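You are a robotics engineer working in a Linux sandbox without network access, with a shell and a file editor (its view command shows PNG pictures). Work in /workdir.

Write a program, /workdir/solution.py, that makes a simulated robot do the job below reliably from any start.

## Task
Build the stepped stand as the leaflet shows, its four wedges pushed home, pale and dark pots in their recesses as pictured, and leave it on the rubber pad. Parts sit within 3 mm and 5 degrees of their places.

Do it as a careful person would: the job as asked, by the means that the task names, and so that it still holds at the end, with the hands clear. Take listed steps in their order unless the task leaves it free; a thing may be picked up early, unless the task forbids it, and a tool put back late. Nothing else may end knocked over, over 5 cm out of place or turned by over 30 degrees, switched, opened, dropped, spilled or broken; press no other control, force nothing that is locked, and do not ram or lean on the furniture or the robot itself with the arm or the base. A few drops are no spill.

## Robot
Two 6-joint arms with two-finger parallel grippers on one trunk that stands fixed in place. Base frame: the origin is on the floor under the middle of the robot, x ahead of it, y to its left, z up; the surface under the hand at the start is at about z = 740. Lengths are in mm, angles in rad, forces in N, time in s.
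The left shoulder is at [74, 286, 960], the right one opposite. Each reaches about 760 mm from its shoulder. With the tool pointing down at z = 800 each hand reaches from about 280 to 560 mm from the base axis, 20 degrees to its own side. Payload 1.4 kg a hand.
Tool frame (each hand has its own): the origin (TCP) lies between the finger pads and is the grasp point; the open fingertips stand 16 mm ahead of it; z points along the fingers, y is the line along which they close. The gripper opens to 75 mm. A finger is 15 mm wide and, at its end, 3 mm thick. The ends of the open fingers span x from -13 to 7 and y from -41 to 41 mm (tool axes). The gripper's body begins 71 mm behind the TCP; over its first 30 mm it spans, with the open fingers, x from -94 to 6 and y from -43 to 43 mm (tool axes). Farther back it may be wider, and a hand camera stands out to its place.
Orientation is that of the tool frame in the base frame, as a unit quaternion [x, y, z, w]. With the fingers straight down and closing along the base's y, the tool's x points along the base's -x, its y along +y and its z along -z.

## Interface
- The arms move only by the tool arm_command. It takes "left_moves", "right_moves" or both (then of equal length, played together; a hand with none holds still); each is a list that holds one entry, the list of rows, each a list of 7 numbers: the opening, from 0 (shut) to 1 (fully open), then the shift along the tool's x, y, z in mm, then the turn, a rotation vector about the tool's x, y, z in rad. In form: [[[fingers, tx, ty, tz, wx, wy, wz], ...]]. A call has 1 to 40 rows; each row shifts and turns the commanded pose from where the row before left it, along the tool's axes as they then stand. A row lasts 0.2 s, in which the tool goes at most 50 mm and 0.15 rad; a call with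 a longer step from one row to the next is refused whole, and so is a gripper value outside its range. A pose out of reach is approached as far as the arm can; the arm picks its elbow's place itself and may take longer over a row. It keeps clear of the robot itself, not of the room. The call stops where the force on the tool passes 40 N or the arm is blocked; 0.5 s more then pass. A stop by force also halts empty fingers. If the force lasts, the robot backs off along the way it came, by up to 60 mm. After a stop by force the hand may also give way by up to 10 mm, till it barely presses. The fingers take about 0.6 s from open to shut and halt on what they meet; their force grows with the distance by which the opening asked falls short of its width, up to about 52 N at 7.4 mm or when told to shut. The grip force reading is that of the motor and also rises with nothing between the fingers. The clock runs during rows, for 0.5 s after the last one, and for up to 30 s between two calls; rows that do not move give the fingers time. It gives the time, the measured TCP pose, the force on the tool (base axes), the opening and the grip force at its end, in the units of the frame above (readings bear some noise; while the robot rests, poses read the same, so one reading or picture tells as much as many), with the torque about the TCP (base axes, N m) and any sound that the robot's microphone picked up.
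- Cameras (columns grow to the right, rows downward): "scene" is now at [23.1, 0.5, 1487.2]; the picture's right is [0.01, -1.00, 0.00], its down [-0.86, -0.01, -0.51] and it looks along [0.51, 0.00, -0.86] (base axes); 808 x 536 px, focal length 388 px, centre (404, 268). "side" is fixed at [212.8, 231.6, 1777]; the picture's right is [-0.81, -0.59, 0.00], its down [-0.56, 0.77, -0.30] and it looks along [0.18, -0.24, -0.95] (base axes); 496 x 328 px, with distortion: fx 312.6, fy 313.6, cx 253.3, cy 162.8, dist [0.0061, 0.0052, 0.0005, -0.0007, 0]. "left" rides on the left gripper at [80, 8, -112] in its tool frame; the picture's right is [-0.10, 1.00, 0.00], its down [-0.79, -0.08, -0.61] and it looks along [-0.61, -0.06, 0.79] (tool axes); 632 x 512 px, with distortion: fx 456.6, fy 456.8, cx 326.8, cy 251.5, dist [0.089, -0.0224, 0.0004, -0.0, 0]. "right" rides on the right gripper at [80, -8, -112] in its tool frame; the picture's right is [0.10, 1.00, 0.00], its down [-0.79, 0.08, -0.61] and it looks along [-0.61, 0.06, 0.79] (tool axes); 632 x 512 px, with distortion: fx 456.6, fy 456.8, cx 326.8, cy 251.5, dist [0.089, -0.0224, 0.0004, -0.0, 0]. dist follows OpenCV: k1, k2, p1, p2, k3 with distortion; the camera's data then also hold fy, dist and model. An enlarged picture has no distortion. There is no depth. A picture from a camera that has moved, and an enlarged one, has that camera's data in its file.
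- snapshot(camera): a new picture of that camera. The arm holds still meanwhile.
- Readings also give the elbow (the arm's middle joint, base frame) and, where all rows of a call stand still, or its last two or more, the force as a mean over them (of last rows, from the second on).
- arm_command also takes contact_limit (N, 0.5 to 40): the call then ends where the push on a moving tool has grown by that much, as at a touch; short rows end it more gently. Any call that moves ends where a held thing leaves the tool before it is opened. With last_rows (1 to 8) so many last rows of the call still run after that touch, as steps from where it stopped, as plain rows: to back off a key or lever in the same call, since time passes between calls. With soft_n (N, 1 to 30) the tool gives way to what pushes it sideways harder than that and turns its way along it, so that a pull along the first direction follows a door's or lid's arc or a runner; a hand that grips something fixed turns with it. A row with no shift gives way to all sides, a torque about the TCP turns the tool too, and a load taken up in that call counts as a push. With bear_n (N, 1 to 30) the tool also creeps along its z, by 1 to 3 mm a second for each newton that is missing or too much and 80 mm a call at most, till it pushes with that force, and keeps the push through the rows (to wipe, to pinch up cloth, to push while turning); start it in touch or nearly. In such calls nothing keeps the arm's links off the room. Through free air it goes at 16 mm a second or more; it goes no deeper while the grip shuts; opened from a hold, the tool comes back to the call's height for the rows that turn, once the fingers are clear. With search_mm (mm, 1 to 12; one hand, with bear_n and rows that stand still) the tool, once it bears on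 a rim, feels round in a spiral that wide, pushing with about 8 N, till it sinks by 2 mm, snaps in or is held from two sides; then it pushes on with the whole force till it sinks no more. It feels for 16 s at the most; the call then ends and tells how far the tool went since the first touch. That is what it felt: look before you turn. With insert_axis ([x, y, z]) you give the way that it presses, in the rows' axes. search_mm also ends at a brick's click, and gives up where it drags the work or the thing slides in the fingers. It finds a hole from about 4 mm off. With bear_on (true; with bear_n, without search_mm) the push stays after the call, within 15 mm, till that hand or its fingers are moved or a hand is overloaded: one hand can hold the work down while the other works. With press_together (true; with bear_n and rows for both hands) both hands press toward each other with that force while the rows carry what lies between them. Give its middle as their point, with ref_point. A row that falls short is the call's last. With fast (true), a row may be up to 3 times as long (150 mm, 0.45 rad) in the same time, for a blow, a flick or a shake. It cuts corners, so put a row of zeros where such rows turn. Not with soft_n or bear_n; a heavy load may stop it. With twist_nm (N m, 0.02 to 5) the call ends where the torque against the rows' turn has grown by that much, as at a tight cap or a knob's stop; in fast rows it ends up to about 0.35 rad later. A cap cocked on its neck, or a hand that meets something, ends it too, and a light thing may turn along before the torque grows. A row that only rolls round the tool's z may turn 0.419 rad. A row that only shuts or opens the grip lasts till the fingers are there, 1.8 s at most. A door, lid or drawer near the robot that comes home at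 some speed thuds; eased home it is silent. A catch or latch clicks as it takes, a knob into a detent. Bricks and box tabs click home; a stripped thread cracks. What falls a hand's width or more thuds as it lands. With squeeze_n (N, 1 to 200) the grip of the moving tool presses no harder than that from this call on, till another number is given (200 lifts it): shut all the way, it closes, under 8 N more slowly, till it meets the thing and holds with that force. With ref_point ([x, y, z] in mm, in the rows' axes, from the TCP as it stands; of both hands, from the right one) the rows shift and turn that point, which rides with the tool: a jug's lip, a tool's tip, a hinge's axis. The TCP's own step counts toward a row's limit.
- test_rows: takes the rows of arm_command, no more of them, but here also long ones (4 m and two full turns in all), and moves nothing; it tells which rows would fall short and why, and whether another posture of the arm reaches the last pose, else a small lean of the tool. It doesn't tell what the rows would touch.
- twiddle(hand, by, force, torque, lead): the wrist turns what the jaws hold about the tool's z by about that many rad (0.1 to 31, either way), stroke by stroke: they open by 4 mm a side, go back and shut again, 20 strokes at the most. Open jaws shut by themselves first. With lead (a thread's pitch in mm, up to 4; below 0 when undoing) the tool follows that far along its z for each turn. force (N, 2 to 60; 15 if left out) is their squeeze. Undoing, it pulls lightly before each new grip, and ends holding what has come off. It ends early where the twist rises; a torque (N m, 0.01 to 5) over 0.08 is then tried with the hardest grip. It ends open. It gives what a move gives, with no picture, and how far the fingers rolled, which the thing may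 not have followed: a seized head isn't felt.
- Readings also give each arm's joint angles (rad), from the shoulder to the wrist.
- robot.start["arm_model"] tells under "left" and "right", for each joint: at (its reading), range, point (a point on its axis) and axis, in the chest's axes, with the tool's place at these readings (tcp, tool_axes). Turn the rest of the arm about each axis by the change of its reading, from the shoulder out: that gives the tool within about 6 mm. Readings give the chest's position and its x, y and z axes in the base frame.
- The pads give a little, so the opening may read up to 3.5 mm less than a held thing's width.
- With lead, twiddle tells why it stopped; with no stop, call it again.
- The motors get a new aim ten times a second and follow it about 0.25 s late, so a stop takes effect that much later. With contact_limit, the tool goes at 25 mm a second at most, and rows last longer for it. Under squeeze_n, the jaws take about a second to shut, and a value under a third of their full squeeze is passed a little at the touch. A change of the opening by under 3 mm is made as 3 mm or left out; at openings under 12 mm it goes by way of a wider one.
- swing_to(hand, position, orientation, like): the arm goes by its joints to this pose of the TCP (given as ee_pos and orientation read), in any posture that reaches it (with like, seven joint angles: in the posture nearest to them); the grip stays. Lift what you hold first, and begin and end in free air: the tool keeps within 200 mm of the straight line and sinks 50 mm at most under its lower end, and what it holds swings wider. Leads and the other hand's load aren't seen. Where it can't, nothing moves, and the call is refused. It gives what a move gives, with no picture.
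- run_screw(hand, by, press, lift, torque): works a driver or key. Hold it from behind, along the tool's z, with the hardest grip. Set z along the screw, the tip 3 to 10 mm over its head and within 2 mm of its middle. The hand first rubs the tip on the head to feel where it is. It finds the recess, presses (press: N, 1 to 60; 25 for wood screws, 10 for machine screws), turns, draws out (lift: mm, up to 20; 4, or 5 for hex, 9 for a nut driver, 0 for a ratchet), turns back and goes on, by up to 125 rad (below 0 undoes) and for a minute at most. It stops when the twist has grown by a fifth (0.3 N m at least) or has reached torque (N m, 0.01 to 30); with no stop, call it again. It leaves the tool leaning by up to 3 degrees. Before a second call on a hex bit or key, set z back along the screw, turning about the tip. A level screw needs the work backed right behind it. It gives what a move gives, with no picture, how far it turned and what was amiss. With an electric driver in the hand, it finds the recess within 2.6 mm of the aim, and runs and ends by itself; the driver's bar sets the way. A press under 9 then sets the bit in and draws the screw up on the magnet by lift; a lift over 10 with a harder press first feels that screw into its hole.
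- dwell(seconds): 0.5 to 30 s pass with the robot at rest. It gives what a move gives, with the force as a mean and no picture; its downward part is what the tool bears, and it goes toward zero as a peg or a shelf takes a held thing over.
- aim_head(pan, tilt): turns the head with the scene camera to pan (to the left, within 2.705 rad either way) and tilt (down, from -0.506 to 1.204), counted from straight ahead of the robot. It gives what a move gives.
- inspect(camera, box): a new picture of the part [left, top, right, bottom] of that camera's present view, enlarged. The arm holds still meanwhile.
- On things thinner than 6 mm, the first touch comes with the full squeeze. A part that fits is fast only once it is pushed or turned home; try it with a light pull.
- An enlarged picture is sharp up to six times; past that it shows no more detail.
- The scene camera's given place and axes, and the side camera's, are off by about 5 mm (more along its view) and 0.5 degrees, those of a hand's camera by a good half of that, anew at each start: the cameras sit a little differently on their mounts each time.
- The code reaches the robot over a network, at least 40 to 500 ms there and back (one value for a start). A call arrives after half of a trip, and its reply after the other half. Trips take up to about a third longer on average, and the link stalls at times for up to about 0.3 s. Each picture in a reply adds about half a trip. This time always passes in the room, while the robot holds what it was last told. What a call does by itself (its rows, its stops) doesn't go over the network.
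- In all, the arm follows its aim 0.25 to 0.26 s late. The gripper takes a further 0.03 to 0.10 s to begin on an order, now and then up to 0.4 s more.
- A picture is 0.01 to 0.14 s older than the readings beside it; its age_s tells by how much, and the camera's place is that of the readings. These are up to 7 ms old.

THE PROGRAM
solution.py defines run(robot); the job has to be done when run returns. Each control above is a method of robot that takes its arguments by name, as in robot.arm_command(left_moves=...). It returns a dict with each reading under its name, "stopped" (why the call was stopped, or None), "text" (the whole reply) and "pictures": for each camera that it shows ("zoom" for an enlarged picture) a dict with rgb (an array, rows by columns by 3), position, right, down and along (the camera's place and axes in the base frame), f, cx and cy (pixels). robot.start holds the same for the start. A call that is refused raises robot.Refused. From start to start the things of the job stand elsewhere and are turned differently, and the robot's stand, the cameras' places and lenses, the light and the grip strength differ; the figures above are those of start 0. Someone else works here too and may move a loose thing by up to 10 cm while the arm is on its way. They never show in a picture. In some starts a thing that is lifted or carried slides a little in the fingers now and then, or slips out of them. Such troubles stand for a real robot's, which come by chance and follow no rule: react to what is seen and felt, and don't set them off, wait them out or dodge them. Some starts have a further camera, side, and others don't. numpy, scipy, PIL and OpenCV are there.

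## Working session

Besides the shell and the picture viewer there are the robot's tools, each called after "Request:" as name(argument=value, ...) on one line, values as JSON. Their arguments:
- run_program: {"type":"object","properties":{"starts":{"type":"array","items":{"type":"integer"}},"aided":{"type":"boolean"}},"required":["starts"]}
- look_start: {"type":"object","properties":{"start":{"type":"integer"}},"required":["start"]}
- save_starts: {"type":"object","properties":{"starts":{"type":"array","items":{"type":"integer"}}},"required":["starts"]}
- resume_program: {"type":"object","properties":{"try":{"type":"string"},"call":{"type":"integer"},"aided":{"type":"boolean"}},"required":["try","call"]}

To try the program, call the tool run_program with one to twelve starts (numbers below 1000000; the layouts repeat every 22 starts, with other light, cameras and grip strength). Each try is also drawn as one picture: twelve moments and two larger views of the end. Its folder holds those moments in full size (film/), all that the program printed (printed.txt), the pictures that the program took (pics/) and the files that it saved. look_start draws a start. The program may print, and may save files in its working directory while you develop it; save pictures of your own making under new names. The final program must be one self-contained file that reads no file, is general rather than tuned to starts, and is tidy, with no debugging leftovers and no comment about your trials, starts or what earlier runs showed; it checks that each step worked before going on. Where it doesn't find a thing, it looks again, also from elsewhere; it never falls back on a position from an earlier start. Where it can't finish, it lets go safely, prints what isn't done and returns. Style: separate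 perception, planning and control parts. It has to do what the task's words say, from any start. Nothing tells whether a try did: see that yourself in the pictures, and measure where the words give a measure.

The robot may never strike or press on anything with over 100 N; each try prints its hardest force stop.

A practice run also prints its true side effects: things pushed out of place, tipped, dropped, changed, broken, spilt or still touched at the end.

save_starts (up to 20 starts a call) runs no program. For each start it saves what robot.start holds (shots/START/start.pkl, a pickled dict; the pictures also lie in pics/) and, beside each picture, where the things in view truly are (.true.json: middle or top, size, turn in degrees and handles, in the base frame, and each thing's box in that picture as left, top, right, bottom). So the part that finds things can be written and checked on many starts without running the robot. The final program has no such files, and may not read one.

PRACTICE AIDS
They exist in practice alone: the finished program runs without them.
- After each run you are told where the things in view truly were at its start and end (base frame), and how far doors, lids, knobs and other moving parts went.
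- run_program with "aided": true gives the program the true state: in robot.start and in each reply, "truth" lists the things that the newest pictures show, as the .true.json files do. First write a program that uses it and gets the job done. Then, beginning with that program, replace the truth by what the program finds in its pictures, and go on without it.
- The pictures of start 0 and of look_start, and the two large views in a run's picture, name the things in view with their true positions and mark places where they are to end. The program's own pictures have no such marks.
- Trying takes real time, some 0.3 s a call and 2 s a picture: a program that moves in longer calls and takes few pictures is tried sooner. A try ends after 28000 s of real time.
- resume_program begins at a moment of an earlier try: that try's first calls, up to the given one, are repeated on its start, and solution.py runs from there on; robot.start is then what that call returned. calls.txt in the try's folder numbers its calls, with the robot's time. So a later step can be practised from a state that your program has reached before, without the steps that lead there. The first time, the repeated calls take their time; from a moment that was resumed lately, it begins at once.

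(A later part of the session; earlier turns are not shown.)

```bash
cd /workdir && cat src/i_hands.py; sed -n 1,60p src/f_eyes.py
```

```text
# ---------------------------------------------------------------- control: taking, carrying and letting go

HOVER = 45.0


class Hands:
    """Moves of the arms that are planned round the room and checked by the cameras."""

    def __init__(self, rig, world, eyes):
        self.rig, self.world, self.eyes = rig, world, eyes

    def planner(self, arm, ignore=(), opening=None):
        return Planner(arm, self.world, [a for a in self.rig.arms if a is not arm], ignore, opening)

    def travel(self, arm, T, ignore=()):
        route = self.planner(arm, ignore).route(T)
        arm.lead = 0.5 * arm.lead
        arm.glide(route, 0.8 if arm.held else 1.0)
        arm.settle(T, 4.0)

    def carry(self, arm, place, measure):
        """Takes the held part to the pose that place() gives, and measures it before it sinks in among other things."""
        self.travel(arm, self.planner(arm).clear_above(self.tool_for(arm, place())))
        measure()
        if np.linalg.norm(gap(arm.held.T, place())[0]) > 8:
            arm.move(self.tool_for(arm, place()), 4.0)
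            measure()

    def withdraw(self, arm):
        """Stops pressing and rises clear."""
        arm.relax()
        if arm.held:
            arm.bear()
        arm.glide([self.planner(arm).clear_above(arm.tool.T)], 0.4)

    def rest_pose(self, arm):
        if arm.sign > 0:
            return hand_pose((300, 400, 1000), X, 15)
        return hand_pose((290, self.world.pad.T[1, 3] - 350, 1015), X, 15)

    def park(self, arm):
        if np.linalg.norm(gap(arm.tool.T, self.rest_pose(arm))[0]) > 30:
            self.travel(arm, self.rest_pose(arm))

    def make_way(self):
        """Takes the free hands out of the scene camera's sight."""
        for arm in self.rig.arms:
            if not arm.held:
                self.park(arm)

    def choose(self, arm, part, grasps, later=(), ignore=(), turnable=True):
        """The best grasp that can be taken where the part is and kept at its later poses, or None. A part that looks
        the same from several sides is renamed to suit."""
        now, then = self.planner(arm, ignore), self.planner(arm, [part, *ignore])
        best, top, start = None, -np.inf, part.T
        for grasp in sorted(grasps, key=lambda g: -g.merit):
            if grasp.merit + Planner.EASY <= top:
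                break
            now.opening = then.opening = grasp.opening
            kept = None
            for symmetry in part.shape.symmetries[:None if turnable else 1]:
                ease = now.ease([shifted(start @ symmetry @ grasp.T, Z * up) for up in (3, HOVER)])
                if ease > 0 and grasp.merit + ease > top:
                    kept = then.ease([T @ grasp.closed for T in later]) if kept is None else kept
                    if kept > 0 and grasp.merit + min(ease, kept) > top:
                        best, top, part.T = grasp, grasp.merit + min(ease, kept), start @ symmetry
        return best

    def sight(self, arm, part, hidden=False):
        """Measures a part with the hand's camera, where the fingers may hide it, and makes sure that those about it have
        not been moved."""
        if not self.eyes.look(arm, [part], [] if hidden else [part], expect=[part]):
            raise Lost(part)
        for other in self.eyes.absent:
            if self.eyes.misses(self.eyes.scene_view(corners_of([other])), other):
                raise Lost(other)

    def approach(self, arm, part, grasp, doubt):
        """Sets the open fingers to a grasp, finding the part again from close by."""
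        arm.order = grasp.opening
        self.travel(arm, self.planner(arm).clear_above(shifted(part.T @ grasp.T, Z * HOVER)))
        part.doubt, part.surprise = doubt, 6 * doubt
        self.sight(arm, part, hidden=part.parent is not None)
        arm.move(shifted(part.T @ grasp.T, Z * 16), 1.5)
        part.doubt = part.doubt + 0.1 * doubt
        self.sight(arm, part, hidden=True)
        arm.move(shifted(part.T @ grasp.T, Z * 2.5), 1.5)
        arm.move(part.T @ grasp.T, 0.9, PINCH)

    def slide(self, arm, part, grasp, T):
        """Moves a flat part over the table to a pose: pinched, pressed from above or with the fingertips behind it."""
        self.approach(arm, part, grasp, ON_TABLE)
        behind, over = grasp.point[[0, 2]] > part.shape.high[[0, 2]]
        if over:
            arm.effort = -4 * Z, PINCH
        elif not behind:
            arm.set_fingers(0)
        arm.glide([shifted(T @ grasp.T, -8 * behind * T[:3, 0])], 0.25)
        arm.effort = None
        arm.set_fingers(grasp.opening)
        arm.glide([T @ grasp.T, shifted(T @ grasp.T, Z * HOVER)], 0.5)
        part.T, part.doubt = T, 2 * ON_TABLE
        self.sight(arm, part)

    def take(self, arm, part, grasp, doubt=ON_TABLE):
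        """Closes the fingers on a part."""
        self.approach(arm, part, grasp, doubt)
        arm.set_fingers(0)
        if not grasp.width - 4.5 < arm.opening < grasp.width + 3:
            arm.set_fingers(grasp.opening)
            arm.retreat(Z * HOVER)
            raise Trouble("the fingers have missed the %s" % part.name) if part.parent else Lost(part)
        arm.held, arm.grip_width, arm.grasp, arm.source = part, arm.opening, grasp, part.T
        part.attach(arm.tool)
        across = part.local[:3, :3] @ grasp.axis
        part.local = turned(part.local, np.cross(across, Y * np.sign(across[1])), PINCH)
        part.local = shifted(part.local, -Y * apply(part.local, grasp.point)[1])
        part.surprise = hinged(along(spread((4, 0.5, 4), (1.2, 6, 1.2)), part.local), apply(inv(part.local), PINCH))
        part.doubt = spread(0.4, 0.6) + 0.02 * part.surprise

    def seize(self, arm, part, grasps, doubt, later=(), ignore=()):
        """Takes a part by the best of some grasps, just as it stands."""
        grasp = self.choose(arm, part, grasps, later, ignore, turnable=False)
        if not grasp:
            raise Trouble("the %s can't be taken" % part.name)
        self.take(arm, part, grasp, doubt)

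    def lift(self, arm, height):
        arm.bear()
        arm.retreat(Z * height, 0.03, 0.4)
        self.measure(arm)

    def measure(self, arm, others=(), scene=None):
        """Finds the held part in the hand, and other bodies with it. A wedge is too thin for its size to tell its distance
        from the hand's camera; only the scene camera can."""
        part, usual, before = arm.held, arm.held.surprise, arm.held.local
        sight = unit(apply(before, part.shape.middle) - arm.camera.local[:3, 3])
        if part.shape is WEDGE and scene is not None:
            way = np.r_[sight @ before[:3, :3], 0, 0, 0]
            part.doubt = part.doubt + 2 * np.outer(way, way)
        tries = [(usual, 0.45, scene), (6 * usual, 0.25, corners_of([part]) if scene is None else scene)]
        if part.shape is WEDGE and scene is None:
            tries.insert(0, (0.01 * usual, 0.7, None))
        for part.surprise, faintest, points in tries:
            fit = self.eyes.look(arm, [part, *others], [], points, [part], faintest)
            if fit:
                break
        part.surprise = usual
        if not fit:
            raise Trouble("the %s can't be made out in the hand" % part.name)
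        moved = apply(part.local - before, part.shape.middle)
        ranged = any(self.eyes.confirms(fit, part, 0.6, 15, view) for view in fit.views[1:])
        if part.shape is WEDGE and not ranged and np.linalg.norm(moved) < 4.5:
            part.local = shifted(part.local, -(moved @ sight) * sight)

    def tool_for(self, arm, T):
        """The pose of the tool that gives the held part this pose."""
        return T @ inv(arm.held.local)

    def bring(self, arm, T, point=(0, 0, 0), within=0.8):
        """Takes the held part straight to a pose, most exactly at a point of it."""
        arm.move(self.tool_for(arm, T), within, apply(arm.held.local, point))

    def line_up(self, arm, joint, measure, offset):
        """Brings the held part to just before its opening, always the same way, so that the joints' friction repeats."""
        depths = -5, -5, -5, -3.8, -2.6, -1.6, -1.3, -1.3
        for again in range(6):
            poses = [self.tool_for(arm, shifted(joint.path(depth), offset)) for depth in depths]
            arm.play(poses)
            arm.correct(poses[-1])
            measure()
            miss, allowed = joint.miss(arm.held) - offset, 1 + 0.15 * again
            self.note("line", miss, joint.depth(arm.held))
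            if joint.tight and again and joint.depth(arm.held) < -4.5:
                arm.held.T = shifted(arm.held.T, -joint.depth(arm.held) * joint.way)
                raise Trouble("the %s has met the rim early" % arm.held.name)
            if (np.abs([miss @ joint.across, np.linalg.norm(miss)]) < 0.55 * allowed * np.array(joint.play)).all():
                return

    def drive(self, arm, joint, offset=0.0, vigour=1.0):
        """Slides the held part into its joint, pressing the harder the less it advances and keeping it from tilting."""
        part, force, twist = arm.held, 0.0, np.zeros(3)
        side = joint.aside * (joint.depth(part) < 0.75 * joint.home)
        for _ in range(30):
            before = joint.depth(part)
            aside = side * (force > 0) * min(1.5 * vigour ** 2 + 0.15 * force, 5)
            arm.effort = force * joint.way + aside, apply(part.local, joint.point)
            steps = (1, 2, 3, 4, 4) if force else (1.2, 2.4, 3.6, 4.8, 6, 6)
            poses = [shifted(joint.path(min(before + step, joint.home + 1)), offset) for step in steps]
            bend = min(vigour, 1.5) * Arm.WRIST_GIVE * np.cross(arm.tool.T[:3, 2], force * joint.way)
            arm.play([self.tool_for(arm, turned(T, twist + bend, apply(T, joint.point))) for T in poses])
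            depth = joint.depth(part)
            tilt = gap(part.T, joint.path(depth))[1] + bend
            twist = np.clip(0.8 * twist + 0.6 * tilt, -0.1, 0.1) * (force > 0)
            self.note("drive", force, depth, joint.miss(part), np.degrees(tilt), arm.force)
            if joint.tight and np.linalg.norm(joint.miss(part)) > 7 + 0.4 * force:
                arm.effort = None
                arm.play([arm.tool.T] * 2)
                raise Trouble("the %s has slid aside" % part.name)
            if depth < before + 2:
                most = vigour * joint.push[int(depth > 0.3 * joint.home)]
                if force >= most:
                    break
                force = min(most, force + max(3, force / 2))
        arm.effort = None
        arm.play([self.tool_for(arm, joint.path(joint.depth(part) - 0.3 * force))] * 4)

    def rock(self, arm, joint):
        """Rocks the held part sideways, more and more, under a light push, so that what rests on a rim slips in."""
        part, rows = arm.held, np.arange(1, 41)
        ways = np.array([joint.across, np.cross(joint.way, joint.across)]) * np.c_[list(joint.rock)]
        circle = np.c_[np.cos(rows * math.pi / 7), np.sin(rows * math.pi / 7)]
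        forces = 1.5 * joint.way + joint.lee + np.interp(rows, (0, 28, 36, 40), (0.3, 1, 1, 0))[:, None] * circle @ ways
        arm.play([self.tool_for(arm, joint.path(min(joint.depth(part) + 2, joint.home)))] * len(rows),
                 [(force, apply(part.local, joint.point)) for force in forces])
        self.note("rocked", joint.depth(part), joint.miss(part))

    def seat(self, arm, joint, measure, offset, vigour):
        """Drives the held part in and works it on from where it sticks, unless it gives way in the fingers; tells whether
        it is in its joint to stay."""
        part = arm.held
        self.drive(arm, joint, offset, vigour)
        measure()
        first = joint.depth(part)
        self.note("driven", first, TRUE(part.name))
        stages = ((1.45, -9), (1.9, min(-3, first - 1)), (2.4, first + 1)) if joint.tight else ((1.25, -9), (1.5, -9))
        for vigour, least in stages:
            if joint.reached(part) or joint.depth(part) < (least if joint.rock else joint.entered):
                break
            if joint.rock and not (joint.tight and joint.holds(part)):
                self.rock(arm, joint)
            self.drive(arm, joint, 0, vigour)
            measure()
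            self.note("driven again", joint.depth(part), joint.miss(part), TRUE(part.name))
        return joint.holds(part) and (not joint.rock or joint.reached(part, 0.7))

    def insert(self, arm, joint, measure):
        """Lines the held part up by sight and pushes it home; where it stays on the rim, tries again a little aside."""
        self.bring(arm, joint.path(-5), joint.point, 2.0)
        tries = (0, 1), (0, 1.2), (1, 1.2), (-1, 1.2), (2, 1.2), (-2, 1.2), (0, 1.5), (1, 1.5), (-1, 1.5)
        for side, vigour in tries[:joint.tries]:
            offset = 1.2 * side * joint.play[0] * joint.across + (vigour > 1) * joint.lee
            self.line_up(arm, joint, measure, offset)
            if self.seat(arm, joint, measure, offset, vigour):
                return
            if joint.depth(arm.held) > joint.entered:
                arm.retreat(-joint.way * (joint.depth(arm.held) + 4))
            self.bring(arm, joint.path(-6), joint.point, 2.5)
        raise Trouble("the %s does not go into its place" % arm.held.name)

    def set_down(self, arm, T, tipped=np.eye(4)):
        """Sets the held part on a level surface, perhaps still tipped, and lets it settle between the fingers."""
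        part, low = arm.held, T @ tipped
        self.carry(arm, lambda: shifted(low, Z * 14), lambda: self.measure(arm))
        self.bring(arm, shifted(low, Z * 4))
        self.measure(arm)
        self.bring(arm, shifted(low, Z * 3))
        arm.load = None
        arm.glide([self.tool_for(arm, shifted(low, -Z * 2))], 0.1)
        self.let_go(arm, gently=True)
        settled = part.T @ inv(tipped)
        part.T = pose((*settled[:2, 3], T[2, 3]), rot(Z * yaw_of(settled @ inv(T))) @ T[:3, :3])
        part.doubt = resting_doubt(part.shape, T)
        part.surprise = 3 * part.doubt
        self.sight(arm, part)

    def let_go(self, arm, parent=None, way=Z * HOVER, gently=False):
        part = arm.held
        arm.relax()
        part.attach(parent)
        arm.held, part.surprise = None, spread(2, 2)
        if gently:
            arm.set_fingers(arm.grasp.width + 5.5)
        arm.set_fingers(arm.grasp.opening)
        arm.retreat(way)

    def lay_aside(self, arm):
        """Frees a hand. What it holds aloft goes back to where it was taken or else down onto what is below."""
        def height():
            return corners_of([arm.held])[:, 2].min() - TABLE_Z

        with contextlib.suppress(Trouble):
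            if height() > 12:
                self.withdraw(arm)
                self.set_down(arm, arm.source)
        if arm.held:
            arm.sink(max(0, height() - 4))
            self.let_go(arm)

    def forget(self, arm):
        """Gives up a part that has left the hand; it has most likely dropped back into its place, or straight down."""
        part, arm.held = arm.held, None
        part.attach(None)
        arm.relax()
        arm.set_fingers(arm.grasp.opening)
        arm.retreat(Z * 20)
        if np.linalg.norm((part.T - arm.source)[:2, 3]) < 8:
            part.T = arm.source
        else:
            level = pose((*part.T[:2, 3], TABLE_Z - part.shape.low[2]), rot(Z * yaw_of(part.T)))
            part.T = bedded(part.shape, level, [self.world.pad])


# ---------------------------------------------------------------- perception: the room as the cameras show it

class Trouble(Exception):
    """A step did not work out."""


ON_TABLE = spread((2.5, 2.5, 0.02), (0.02, 0.02, 2.0))
FIXED = spread(0.05, 0.01)


def fallen(T):
    return T[2, 2] < 0.7


def lying(shape):
    """The poses of a pot or a wedge that lies on a side on the plane z = 0, with its top towards +x."""
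    turns = [rot(Y * math.radians(83.8))] if shape is POT else \
        [rot(Y * math.pi / 2) @ rot(Z * math.pi / 2), rot(Y * math.radians(90 - WEDGE_TAPER))]
    return [pose(-Z * (shape.solids @ R[2]).min(), R) for R in turns]


def resting_poses(shape, level=TABLE_Z):
    """How a part may rest on a level, and the turns about the vertical that tell those poses apart."""
    upright, half = pose(Z * (level - shape.low[2])), 180 // len(shape.symmetries)
    if shape in (POT, WEDGE):
        return [(upright, range(-half, half, 5))] + [(shifted(T, Z * level), range(-180, 180, 5)) for T in lying(shape)]
    return [(upright, range(-half, half, 2))]


def resting_doubt(shape, T):
    """How well the pose of a part that rests on a level surface is known at first sight. A wedge's foot isn't flat."""
    if fallen(T):
        return along(spread((2.5, 2.5, 0.7), (1, 1, 3)), T)
    return ON_TABLE + (shape is WEDGE) * spread(0.2, (0.3, 3.5, 1))


def camera_pose(picture):
    u, _, vt = np.linalg.svd(np.array([picture["right"], picture["down"], picture["along"]], float).T)
    return pose(picture["position"], u @ vt)


def corners_of(bodies):
    return np.vstack([b.at(b.shape.corners) for b in bodies])


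def bedded(shape, T, beds):
    """A pose on the table, raised and tilted as far as the flat bodies under it demand."""
    points, middle = apply(T, shape.outline), apply(T, shape.middle)
    eye = middle + 1e5 * Z
    short = eye[2] - first_hits(eye, points, beds)[0] - points[:, 2]
    if short.max() < 1:
        return T
    levers = np.c_[(points - middle)[:, :2], np.ones(len(points))]
    a, b, rise = linprog(Z, -levers, -np.maximum(short, TABLE_Z - points[:, 2]), bounds=[(-0.15, 0.15)] * 2 + [(0, None)]).x
    return shifted(turned(T, np.array([b, -a, 0]), middle), Z * rise)


class World:
```

View /workdir/runs/066_start109/film.png

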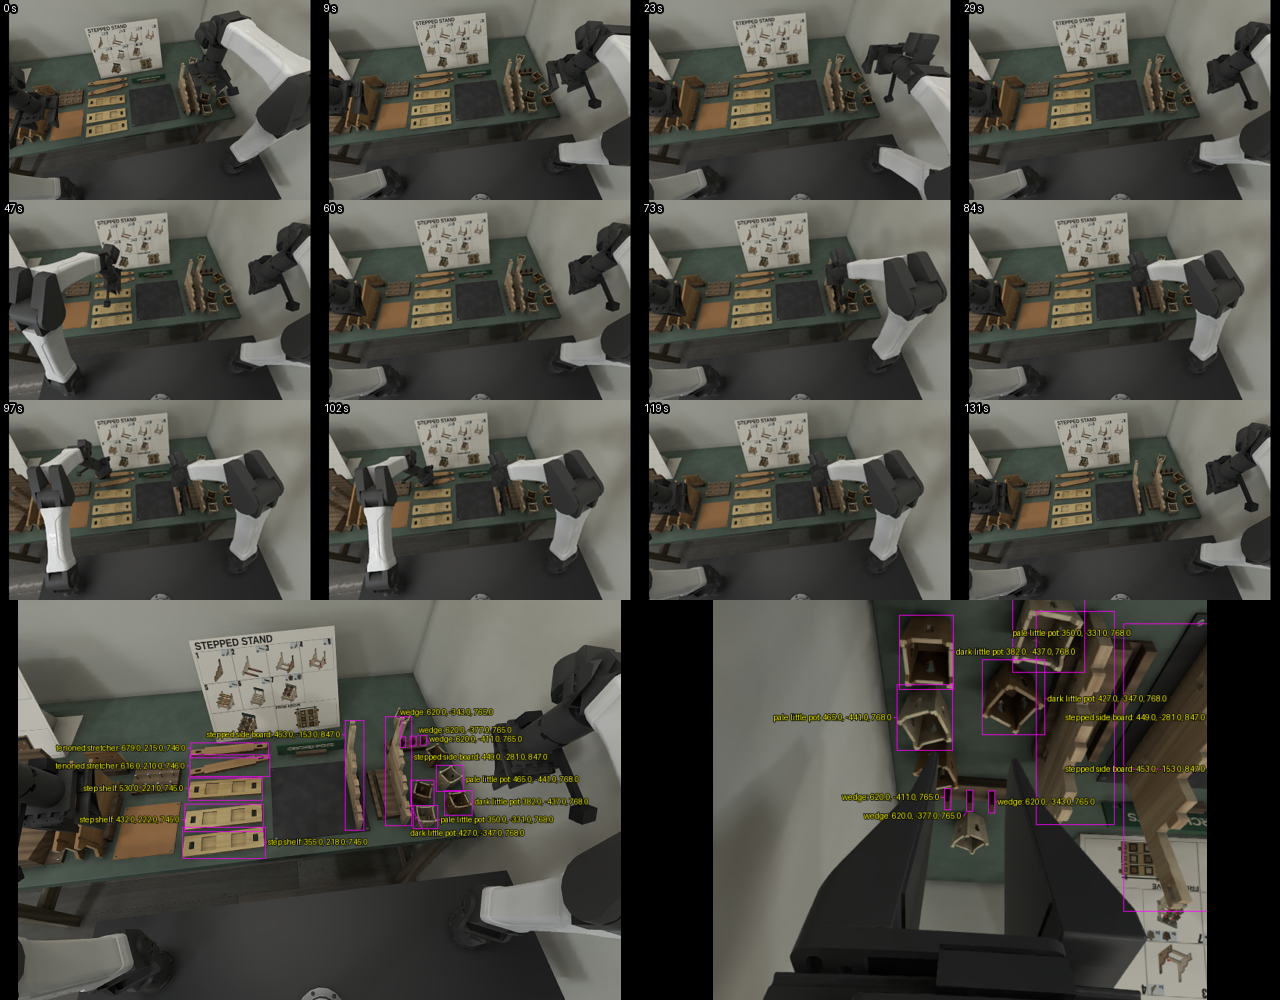

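```bash
cd /workdir && sed -n 60,125p src/f_eyes.py; cat src/h_arm.py | sed -n 1,205p
```

```text
class World:
    """The bodies that have been seen, and the fences round what is only to be kept clear of."""

    def __init__(self):
        self.fixtures, self.parts, self.placed, self.fences = [], [], [], []
        self.pad = None
        self.trunk = Body("trunk", Shape([block((-80, 150), (-405, 405), (600, 893))]), np.eye(4))

    def things(self):
        return self.fixtures + self.parts

    def of(self, shape):
        return [b for b in self.things() if b.shape is shape]

    def loose(self, *shapes):
        return [b for shape in shapes for b in self.of(shape) if b not in self.placed]

    def around(self, low, high):
        """A rectangle given from the pad's middle."""
        return self.pad.T[:2, 3] + low, self.pad.T[:2, 3] + high

    def flat_parts(self):
        return [b for b in self.parts if corners_of([b])[:, 2].max() < TABLE_Z + 15]

    def set_pad(self, T):
        self.pad = Body("pad", PAD, T, doubt=FIXED)
        self.fixtures = [self.pad, Body("table", TABLE, np.eye(4), self.pad)]
        self.fences = [Body("fence", Shape([solid]), np.eye(4), self.pad) for solid in (
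            block((-400, 520), (-480, -443), (-40, 700)), block((510, 550), (-450, 700), (-40, 700)),
            block((-170, 520), (395, 560), (-40, 40)), block((-170, 520), (550, 700), (-40, 220)))]
        self.fences.append(self.trunk)


class Eyes:
    """Takes pictures, finds the parts in them and keeps their poses up to date."""

    def __init__(self, rig, world):
        self.rig, self.world = rig, world
        self.head = self.wide = None
        self.absent = []

    def face(self, point):
        """Turns the head to a place on the table."""
        self.rig.call("aim_head", pan=math.atan2(point[1], point[0]), tilt=1.04)
        picture = self.rig.picture("scene")
        self.head = Body("head", None, camera_pose(picture), doubt=spread((5, 5, 8), 0.5))
        self.wide = View(picture, self.head)

    def scene_view(self, points):
        """The scene camera's picture, enlarged round some points."""
        pixels = self.wide.project(points)[0]
        low, high = pixels.min(0) - 4, pixels.max(0) + 4
        half = max(((high - low) / self.wide.size).max(), 1 / 6) * self.wide.size / 2
        half = np.minimum(half, self.wide.size / 2)
        middle = np.clip((low + high) / 2, half, self.wide.size - half)
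        return View(self.rig.picture("scene", [int(v) for v in (*(middle - half), *(middle + half))]), self.head)

    def hand_view(self, arm):
        return View(self.rig.picture(arm.side), arm.camera)

    def tiles(self, low, high):
        """Enlarged views that cover a rectangle of the table."""
        xs, ys = (np.linspace(a, b, 1 + math.ceil((b - a) / size)) for a, b, size in zip(low, high, (300, 400)))
        return [self.scene_view(block(x, y, (TABLE_Z, TABLE_Z + 60))) for x in zip(xs, xs[1:]) for y in zip(ys, ys[1:])]

    def fit(self, views, seen, free):


# ---------------------------------------------------------------- control

class Lost(Trouble):
    """A part is not where it was, on the table or in a hand."""

    def __init__(self, part):
        super().__init__("the %s went astray" % part.name)
        self.part = part


class Rig:
    """The link to the robot; every reply brings both arms up to date."""

    def __init__(self, robot):
        self.robot = robot
        self.arms = self.left, self.right = Arm(self, "left"), Arm(self, "right")

    def call(self, name, **arguments):
        try:
            reply = getattr(self.robot, name)(**arguments)
        except self.robot.Refused as refusal:
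            raise Trouble(str(refusal))
        for arm in self.arms:
            arm.take_in(reply)
        return reply

    def picture(self, camera, box=None):
        reply = self.robot.snapshot(camera=camera) if box is None else self.robot.inspect(camera=camera, box=box)
        return next(iter(reply["pictures"].values()))


class Arm:
    """One arm. Poses given to it and told by it are true poses in the room, not readings."""

    STIFFNESS = np.array([80.0, 80, 80, 10, 10, 10]) * 1000
    WRIST_GIVE = 0.003    # the turn of the hand that no reading shows, for each newton across its fingers

    def __init__(self, rig, side):
        start = rig.robot.start
        self.rig, self.side, self.sign = rig, side, 1 if side == "left" else -1
        self.kin = Kinematics(start["arm_model"][side], np.array(start["chest position"]))
        self.calibration = Calibration(self.kin, self.kin.inverse(hand_pose((400, 150 * self.sign, 820), X)))
        self.tool = Body("hand", palm_shape(self.sign), np.eye(4))
        self.tool.surprise = spread(3.5, 0.6)
        self.fingers = [Body("finger", shape, np.eye(4), self.tool) for shape in FINGERS]
        self.link_solids = link_solids(self.kin)
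        self.links = [Body("link", shape, T) for shape, T in self.link_solids]
        self.held = self.grasp = self.grip_width = self.source = self.effort = self.load = None
        self.take_in(start)
        self.camera = Body("camera", None, inv(self.read) @ camera_pose(start["pictures"][side]), self.tool,
                           spread((3, 3, 5), 0.35))
        self.aim, self.order = self.read, min(self.opening, STROKE)
        self.lead, self.sense, self.friction = np.zeros(6), np.zeros(6), np.array([2.5, 3.5, 2, 2.5, 3, 3.5]) / 1000

    def take_in(self, reply):
        self.angles = reply[self.side + "_joint angles"]
        self.q = np.array(self.angles)[[0, 1, 3, 4, 5, 6]]
        told = pose(reply[self.side + "_ee_pos"], Rotation.from_quat(reply[self.side + "_orientation"]).as_matrix())
        self.read = between(told, self.kin.forward(self.q), 0.5)
        self.opening = reply[self.side + "_opening"]
        self.force = np.array(reply[self.side + "_ft_force"])
        self.calibration.follow(self.q, self.read)
        self.refresh()

    def refresh(self):
        self.tool.T = self.calibration.true_pose()
        for finger, (_, T) in zip(self.fingers, finger_poses(self.opening)):
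            finger.local = T
        for link, frame, (_, T) in zip(self.links, self.kin.frames(self.q)[1:], self.link_solids):
            link.T = frame @ T

    def bodies(self):
        return [self.tool] + self.fingers + self.links

    def posture(self, T):
        return self.calibration.posture_for(T)

    def slack(self, T):
        return self.kin.slack(self.posture(T))

    def solids(self, T, opening):
        """The shapes of the hand and the links, their poses and their berths, if the tool were at this pose."""
        frames = self.kin.frames(self.posture(T))[1:]
        return [(shape, T @ local, 0) for shape, local in finger_poses(opening)] + [(self.tool.shape, T, 4)] \
            + [(shape, frame @ local, 6) for frame, (shape, local) in zip(frames, self.link_solids)]

    def _send(self, aims, **options):
        """Plays rows through the given aims."""
        rows = []
        for aim in aims:
            d, w = gap(self.aim, aim)
            n = 1 + int(max(np.linalg.norm(d) / 48, np.linalg.norm(w) / 0.145))
            for i in range(n):
                step = inv(between(self.aim, aim, i / n)) @ between(self.aim, aim, (i + 1) / n)
                rows.append([self.order / STROKE, *map(float, step[:3, 3]), *map(float, rotvec(step))])
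            self.aim = aim
        for i in range(0, len(rows), 40):
            reply = self.rig.call("arm_command", **{self.side + "_moves": [rows[i:i + 40]]}, **options)
            stopped = reply["stopped"] or "out of reach" in reply["text"] and "out of reach"
            if stopped:
                self.aim, self.lead = self.read, np.zeros(6)
                if not reply["stopped"]:
                    self._aim_at_rest()
                break
        for arm in self.rig.arms:
            if arm.held and (arm.opening < arm.grip_width - 3 or arm is self and "left the tool" in reply["text"]):
                raise Lost(arm.held)
        return stopped

    def _aim_at_rest(self):
        """Sets the motors' aim, which is not known after rows that fell short, to where the tool is."""
        self.rig.call("swing_to", hand=self.side, position=self.aim[:3, 3].tolist(), like=list(self.angles),
                      orientation=Rotation.from_matrix(self.aim[:3, :3]).as_quat().tolist())

    def play(self, poses, efforts=None):
        """Sends the tool through poses, one to a row, and each with its own effort if these are given; tells why it was
        stopped, if it was."""
        postures = [self.posture(T) for T in poses]
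        if any(q is None for q in postures):
            raise Trouble("a place is out of reach")
        aims = []
        for before, q, self.effort in zip([self.q] + postures, postures, efforts or [self.effort] * len(poses)):
            self.sense = np.clip(self.sense + (q - before) / 0.003, -1, 1)
            aims.append(self.kin.forward(q + self.lead + self.friction * self.sense + self._strain(q)))
        return self._send(aims)

    def _strain(self, q):
        """How far the soft joints must be asked beyond a posture to bear the load and to exert the effort there, each
        a force and the point of the tool at which it acts."""
        wrench = np.zeros(6)
        for force, point in filter(None, (self.load, self.effort)):
            wrench += np.r_[force, np.cross(self.kin.forward(q)[:3, :3] @ point, force)]
        return self.kin.jacobian(q).T @ wrench / self.STIFFNESS

    def bear(self):
        """Takes the held part's weight."""
        weight, centre = self.held.shape.heft
        self.load = weight * Z, apply(self.held.local, centre)

    def glide(self, waypoints, pace=1.0):
        """Goes along straight lines through the waypoints, gently at their ends."""
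        poses, A = [], self.tool.T
        for B in waypoints:
            d, w = gap(A, B)
            n = math.ceil(max(np.linalg.norm(d) / 26, np.linalg.norm(w) / 0.085) / pace + 0.6)
            poses += [between(A, B, 0.5 - 0.5 * math.cos(math.pi * i / n)) for i in range(1, n + 1)]
            A = B
        stopped = self.play(poses + [A] * 2)
        if stopped:
            raise Trouble("the %s arm was stopped: %s" % (self.side, stopped))

    def swing(self, T):
        """Goes to a pose with all joints turning evenly, so that none comes to its end on the way."""
        turn = self.posture(T) - self.q
        shares = 0.5 - 0.5 * np.cos(np.linspace(0, math.pi, 5 + int(np.abs(turn).max() / 0.06)))
        self.play([self.kin.forward(self.q + s * turn) for s in shares[1:]] + [T] * 2)

    def correct(self, T):
        """Learns from how the tool has missed the pose that it was sent to."""
        weights = np.array([1, 1, 1, 120, 120, 120])
        miss = np.linalg.lstsq(self.kin.jacobian(self.q) * weights[:, None], np.concatenate(gap(self.tool.T, T)) * weights,
                               rcond=0.02)[0]
        self.lead = self.lead + 0.6 * miss * min(1, 0.04 / np.abs(miss).max())
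        self.lead *= min(1, 0.05 / np.abs(self.lead).max())

    def settle(self, T, within=0.8, point=(0, 0, 0), tries=3):
        """Works off what friction and load leave between the tool, at a point of it, and a pose; never by force."""
        for _ in range(tries):
            miss = apply(T, point) - self.tool.at(point)
            if np.linalg.norm(miss) < within and np.linalg.norm(gap(self.tool.T, T)[1]) < 0.012 * within:
                return
            if np.linalg.norm(miss) > 6 and self.force @ unit(miss) < -10:
                self.relax()
                raise Trouble("the %s arm has met something" % self.side)
            self.correct(T)
            self.play([T] * 3)

    def move(self, T, within=0.8, point=(0, 0, 0), pace=0.5):
        self.glide([T], pace)
        self.settle(T, within, point)

    def retreat(self, way, slack=0.08, pace=0.5):
        """Shifts the tool, drawing it back along its fingers instead as far as the reach demands."""
        back = -np.linalg.norm(way) * self.tool.T[:3, 2]
        poses = [shifted(self.tool.T, (1 - share) * way + share * back) for share in (0, 0.25, 0.5, 0.75, 1)]
        self.glide([next((T for T in poses if self.slack(T) > slack), max(poses, key=self.slack))], pace)

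    def sink(self, height):
        """Goes down by so much, or until it touches."""
        self._send([shifted(self.aim, -Z * height)], contact_limit=6)

    def set_fingers(self, width):
        self.order = float(np.clip(width, 0, STROKE))
        self._send([self.aim])

    def relax(self):
        """Lets the tool stop pressing on anything."""
        self.sense, self.lead, self.effort, self.load = np.zeros(6), 0.5 * self.lead, None, None
        self.play([self.tool.T] * 2)
```

```bash
cd /workdir && cat tools/replay.py tools/dry.py; cat tools/span.sh; ls runs/065_start109 | head -30; tools/span.sh 065_start109 52 80 170
```

```text
"""Feeds a run's recorded replies to the present code, from one of its saved states on."""
from dev import *
import os
class End(Exception): pass
class Replay:
    def __init__(s, run, call):
        s.dir='/workdir/runs/'+run; s.log=[]
        with open(s.dir+'/replies.pkl','rb') as f:
            while f.peek(1): s.log.append(pickle.load(f))
        files=sorted((p for p in glob.glob(s.dir+'/pics/*.png') if not os.path.basename(p).startswith('000')),key=lambda p:int(os.path.basename(p).split('_')[0]))
        for (n,name,r),p in zip([l for l in s.log if l[2]['pictures']][::-1],files[::-1]): r['file']=p
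        s.log=[l for l in s.log if l[0]>call]; s.n=call; s.job=None; s.until=10**6
    def next(s,name):
        while s.log and s.log[0][0]<=s.until:
            if name=='arm_command' and s.log[0][1]!=name and s.last: return s.last
            s.n,kind,r=s.log.pop(0)
            if not r['pictures']: s.last=r
            if kind==name:
                for p in r['pictures'].values(): p['rgb']=cv2.imread(r['file'])[...,::-1].copy()
                return r
            if not r['pictures']:
                for a in s.job.rig.arms: a.take_in(r)
        raise End()
    last=None
    def arm_command(s,**k): return s.next('arm_command')
    def aim_head(s,**k): return s.next('aim_head')
    def snapshot(s,camera): return s.next(camera)
    def inspect(s,camera,box): return s.next(camera)
TRUE=lambda w:''
def replay(run,call,until=10**6,verbose=True):
    r=Replay(run,call); r.until=until; r.job=job=load_state(r.dir+'/state_%d.pkl'%call,r)
    if verbose: Job.note=Hands.note=Frame.note=lambda self,*a:print(r.n,*[('%.2f'%v if isinstance(v,float) else v) for v in a])
    return job
def say(fit): print('  '+' '.join('%d/%.2f'%fit.support(view=v) for v in fit.views[:3]),'|','; '.join('%s %d/%.2f d%s %s'%(b.name,*fit.support(b),d[:3],np.degrees(d[3:])) for b,d in list(zip(fit.free,fit.state.reshape(-1,6)))[:3]))
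np.set_printoptions(precision=1)
"""Plans the whole job on a layout without physics or pictures."""
from fake import *
import traceback
import builtins; builtins.TRUE=lambda w:""
LOGS=[]
def play(self,poses,*a):
    if any(self.posture(T) is None for T in poses): raise Trouble('a place is out of reach')
    sl=min(self.slack(T) for T in poses)
    if sl<0.02: LOGS.append('slack %.2f %s'%(sl,self.side))
    put(self,poses[-1]); self.opening=self.opening if self.held else self.order; self.refresh()
Arm.play=play
def set_fingers(self,w):
    self.order=w; self.opening=w if w else self._w; self.refresh()
Arm.set_fingers=set_fingers
_take=Hands.take
def take(self,arm,part,g,*a): arm._w=g.width; LOGS.append('%s%s%.0f/%.0f'%(arm.side[0],part.name[:2],np.degrees(np.arccos(-g.T[2,2])),g.merit)); _take(self,arm,part,g,*a)
Hands.take=take
_rake=Hands.slide
def rake(self,arm,part,g,T): LOGS.append("R%s%.0f/%.0f"%(g.point.round(),np.linalg.norm(T[:3,3]-part.T[:3,3]),np.degrees(np.arccos(-g.T[2,2])))); _rake(self,arm,part,g,T)
Hands.slide=rake
Hands.insert=lambda self,arm,j,m:(self.bring(arm,j.path(-5)),self.bring(arm,j.path(j.home)))
Hands.seat=lambda self,arm,j,m:self.bring(arm,j.path(j.home))
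Eyes.look=Eyes.check=lambda *a,**k:True
Hands.measure=lambda *a,**k:None
Hands.drive=lambda self,arm,j,*a,**k:self.bring(arm,j.path(j.home))
Job.inspect=Scout.review=Scout.find_wedges=Scout.survey=Scout.start_up=Frame.measure_tenons=Hands.note=lambda *a:None
def _watch(self):
    for part,place in zip(self.parts(),[-Y*BOARD_Y,Y*BOARD_Y]+[(x,0,MORTISE_Z-1) for x in MORTISE_X]): part.parent,part.local=self.base,pose(place)
Frame.watch=_watch
Job.note=lambda self,*a:a[0]=='TROUBLE' and LOGS.append('TROUBLE %s'%a[1])
def thread_on(self):
    self.hold(self.right,self.frame.boards[0]); self.hold(self.left,self.frame.boards[1],[self.frame.base.T@pose(Y*BOARD_Y)])
    self.hands.bring(self.left,self.frame.base.T@pose(Y*BOARD_Y))
Job.thread_on=thread_on
def _gu(self,r,u): raise r
Job.give_up=_gu
def dry(st,seed=None):
    job=fake(st); w=job.world; rng=np.random.default_rng(seed or 0); LOGS.clear()
    for a in job.rig.arms: a.order=a.opening
    job.frame.boards=sorted(w.of(BOARD),key=lambda b:-b.T[1,3]); job.frame.base.T=w.pad.T@pose((-10,-14,0))
    pots=[]
    for b in w.of(LEAFLET): b.T=pose((max(b.T[0,3],max(s.T[0,3] for s in w.of(STRETCHER) )+45),*b.T[1:3,3]))
    for b in w.of(POT):
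        w.parts.remove(b)
        if seed is None and all(np.linalg.norm(b.T[:3,3]-o.T[:3,3])>65 for o in pots): pots.append(b)
    while len(pots)<6:
        T=w.pad.T@pose((rng.uniform(-134,325),rng.uniform(-414,-156),-4),rot(Z*rng.uniform(-.8,.8)))
        if np.linalg.norm(T[:2,3]-(74,-286))<655 and all(np.linalg.norm(T[:3,3]-o.T[:3,3])>75 for o in pots) and Obstacles([b for b in w.things()+w.fences if b.shape is not TABLE]).clearance([(POT,T,0)],9)>(3 if T[1,3]-w.pad.T[1,3]<-390 else 8): pots.append(Body('pot',POT,T))
    w.parts+=pots; job.pale=[pots[i] for i in rng.permutation(6)[:3]]; job.sort_pots=lambda:None
    t=time.time()
    try:
        with contextlib.redirect_stdout(None): job.run()
        res='ok'
    except Exception as e: res='FAIL %s %s %r'%([f.name for f in traceback.extract_tb(e.__traceback__)],traceback.extract_tb(e.__traceback__)[-1].name,e)
    print(st,seed,np.round(w.pad.T[:2,3]),'%.0fs'%(time.time()-t),res,' '.join(LOGS) if '-v' in sys.argv or res!='ok' else ' '.join(l for l in LOGS if l[0] in 'RsT' or l[1:3] in ('po','sh','si')),flush=True)
    return job
if __name__=='__main__':
    for a in sys.argv[1:]:
        if a!='-v': dry(*map(int,a.split(':')))
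#!/bin/bash
# span.sh RUN_startN FROM TO [width] [exclude]: the log between two calls (only the fits that were taken)
awk -v a=$2 -v b=$3 '{split(substr($1,2),n," "); c=n[1]+0} c>=a && c<=b { if ($3=="fit") {f[$4]=$0; if ($0 !~ /\| hand/) print} else if ($3=="took") {if (f[$5] ~ /\| hand/) print f[$5], $4} else print }' /workdir/runs/$1/log.txt | grep -vE "${5:-> (route|choose)}" | sed 's/  */ /g; s/\[ /[/g; s/\[[0-9.]*, -\?[0-9.]*, [0-9.]*\] yaw.*//; s/ [0-9]*s\]/]/; s/ [0-9.]*s / /; s/NOTE //; s/\([0-9]\)\. /\1 /g; s/\([0-9]\)\.\]/\1]/g' | cut -c1-${4:-140} | head -${N:-60}
calls.txt
f001_0.jpg
f002_0.jpg
f003_0.jpg
f004_0.jpg
f005_0.jpg
f006_0.jpg
f007_0.jpg
f008_0.jpg
f008_1.jpg
f009_0.jpg
f009_1.jpg
f034_0.jpg
f035_0.jpg
f036_0.jpg
f037_0.jpg
f038_0.jpg
f039_0.jpg
f040_0.jpg
f041_0.jpg
f042_0.jpg
f043_0.jpg
f044_0.jpg
f045_0.jpg
f046_0.jpg
f047_0.jpg
f048_0.jpg
f048_1.jpg
f049_0.jpg
f049_1.jpg
[52] fit 48 478/0.82 1016/0.88 | hand 307/0.83 d[0.3 0.2 0.3] [0.1 0.1 -0.2]; board 307/0.83 d[-0 0.1 0 ] [0.1 -0 -0.2] calm
[53] r 4 at [475.9 -155.6 851 ] miss [0.7 -0.1 -0.7] F [-0.8 0.1 -1.2] o 11.60
[54] r 3 at [475.7 -154.8 849.3] miss [1 -1 1] F [0.2 -0.5 -1.6] o 11.60
[55] r 3 at [476.2 -157 849.3] miss [0.4 1.2 1 ] F [-0.5 -0.5 -1.9] o 11.60
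[56] r 3 at [476.3 -156.7 850.2] miss [0.3 0.9 0.1] F [-0.7 -1 -2.1] o 11.60
[57] r 5 at [474.8 -156.8 847.1] miss [1.9 1.1 -2.7] F [-0.9 -0.1 3.5] o 11.60
[57] > attempt 
[57] STATE stretcher 59.50 step 4
[57] > stretcher 
[57] > hold right board
[57] > review 
[58] fit 50 306/0.75 | stretcher 306/0.75 d[-0.2 -0 0 ] [0 -0 0.1]
[58] fit 51 310/0.76 | stretcher 310/0.76 d[-0.2 -0.1 -0 ] [0 -0 0]
[58] > fetch left 
[58] > easiest left 
[58] chose None 0.0s
[58] chose None 0.0s
[58] chose (array([0 , 15 , -4.5]), 'lean 36', 'merit -15.8') 0.0s
[58] chose (array([0 , 15 , -4.5]), 'lean 36', 'merit -15.8') 0.0s
[58] > take left stretcher 
[58] route [[613.0, 226.0, 821.0], [613.0, 226.0, 806.0]] 1.6s
[59] l 23 at [615.5 227.7 808.2] miss [-2.8 -1.7 -1.9] F [3.9 0.2 0.4] o 46.00
[60] fit 52 731/0.24 | hand 0/0.00 d[2 2.1 -1.2] [-0.3 -0 -0.1]; stretcher 141/0.33 d[-5.4 1.2 0 ] [-0 0 0.5] calm
[60] TROUBLE the stretcher went astray [616.9 204.2 746 ] [0 -0 7.2] 
[60] > recover 
[61] l 2 at [613.8 227.9 807 ] miss [1.8 -0.2 1.2] F [0.1 0.1 -0.3] o 46.00
[62] l 3 at [612.4 227.7 805.2] miss [1.4 0.2 1.7] F [-2.7 0 -0.7] o 46.00
[62] route [[612.0, 228.0, 821.0], [300.0, 400.0, 1000.0]] 0.5s
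[63] l 23 at [300.7 397.7 999.7] miss [-0.7 2.3 0.3] F [1.2 -0.1 0 ] o 46.00
[63] > find stretcher
[64] fit 54 310/0.75 | stretcher 310/0.75 d[-0.2 -0.1 0 ] [0 -0 0]
[64] fit 55 311/0.75 | stretcher 311/0.75 d[-0.2 -0.1 0 ] [0 -0.1 0 ]
[64] found [616.7 204.1 746 ] [0 -0 7.2]
[64] > stand_up pot
[64] > stand_up pot
[64] > stand_up pot
[64] > stand_up pot
[64] > stand_up pot
[64] > stand_up pot
[64] > stretcher 
[64] > hold right board
[64] > review 
[65] fit 56 306/0.74 | stretcher 306/0.74 d[-0.3 -0 0 ] [0 -0 0.1]
[65] fit 57 310/0.76 | stretcher 310/0.76 d[0 0 0] [0 -0 0]
[65] > fetch left 
[65] > easiest left 
[65] chose None 0.0s
[65] chose None 0.0s
[65] chose (array([0 , 15 , -4.5]), 'lean 36', 'merit -15.8') 0.0s
[65] chose (array([0 , 15 , -4.5]), 'lean 36', 'merit -15.8') 0.0s
[65] > take left stretcher 
[65] route [[613.0, 226.0, 821.0], [613.0, 226.0, 806.0]] 1.7s
[66] l 23 at [617.4 227.6 809.8] miss [-4.8 -1.7 -3.6] F [3.8 0.1 0.1] o 46.00
[67] l 3 at [608.2 223.4 798.3] miss [4.4 2.5 7.9] F [4.9 -0.2 -0.7] o 46.00
[68] l 3 at [612 224.1 806.6] miss [0.6 1.8 -0.4] F [2.5 0 -0.7] o 46.00
[69] fit 58 814/0.83 | hand 0/0.00 d[-0.1 -8.1 -1.8] [-0 -0.2 -0 ]; stretcher 137/0.93 d[0.1 -0.7 0 ] [-0 -0 -0] calm
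[70] l 5 at [607.7 226.1 765.6] miss [5.1 -1 11.6] F [6 0.2 -1.6] o 46.00
[71] l 3 at [616.4 227 789.5] miss [-3.6 -1.9 -12.3] F [-5.5 -0.8 0.6] o 46.00
[72] l 3 at [613.9 224.9 778.4] miss [-1.1 0.2 -1.2] F [-2.9 0.2 -0.5] o 46.00
[73] l 3 at [613 224.5 777.3] miss [-0.2 0.6 -0 ] F [-0.8 -0.2 0 ] o 46.00
```

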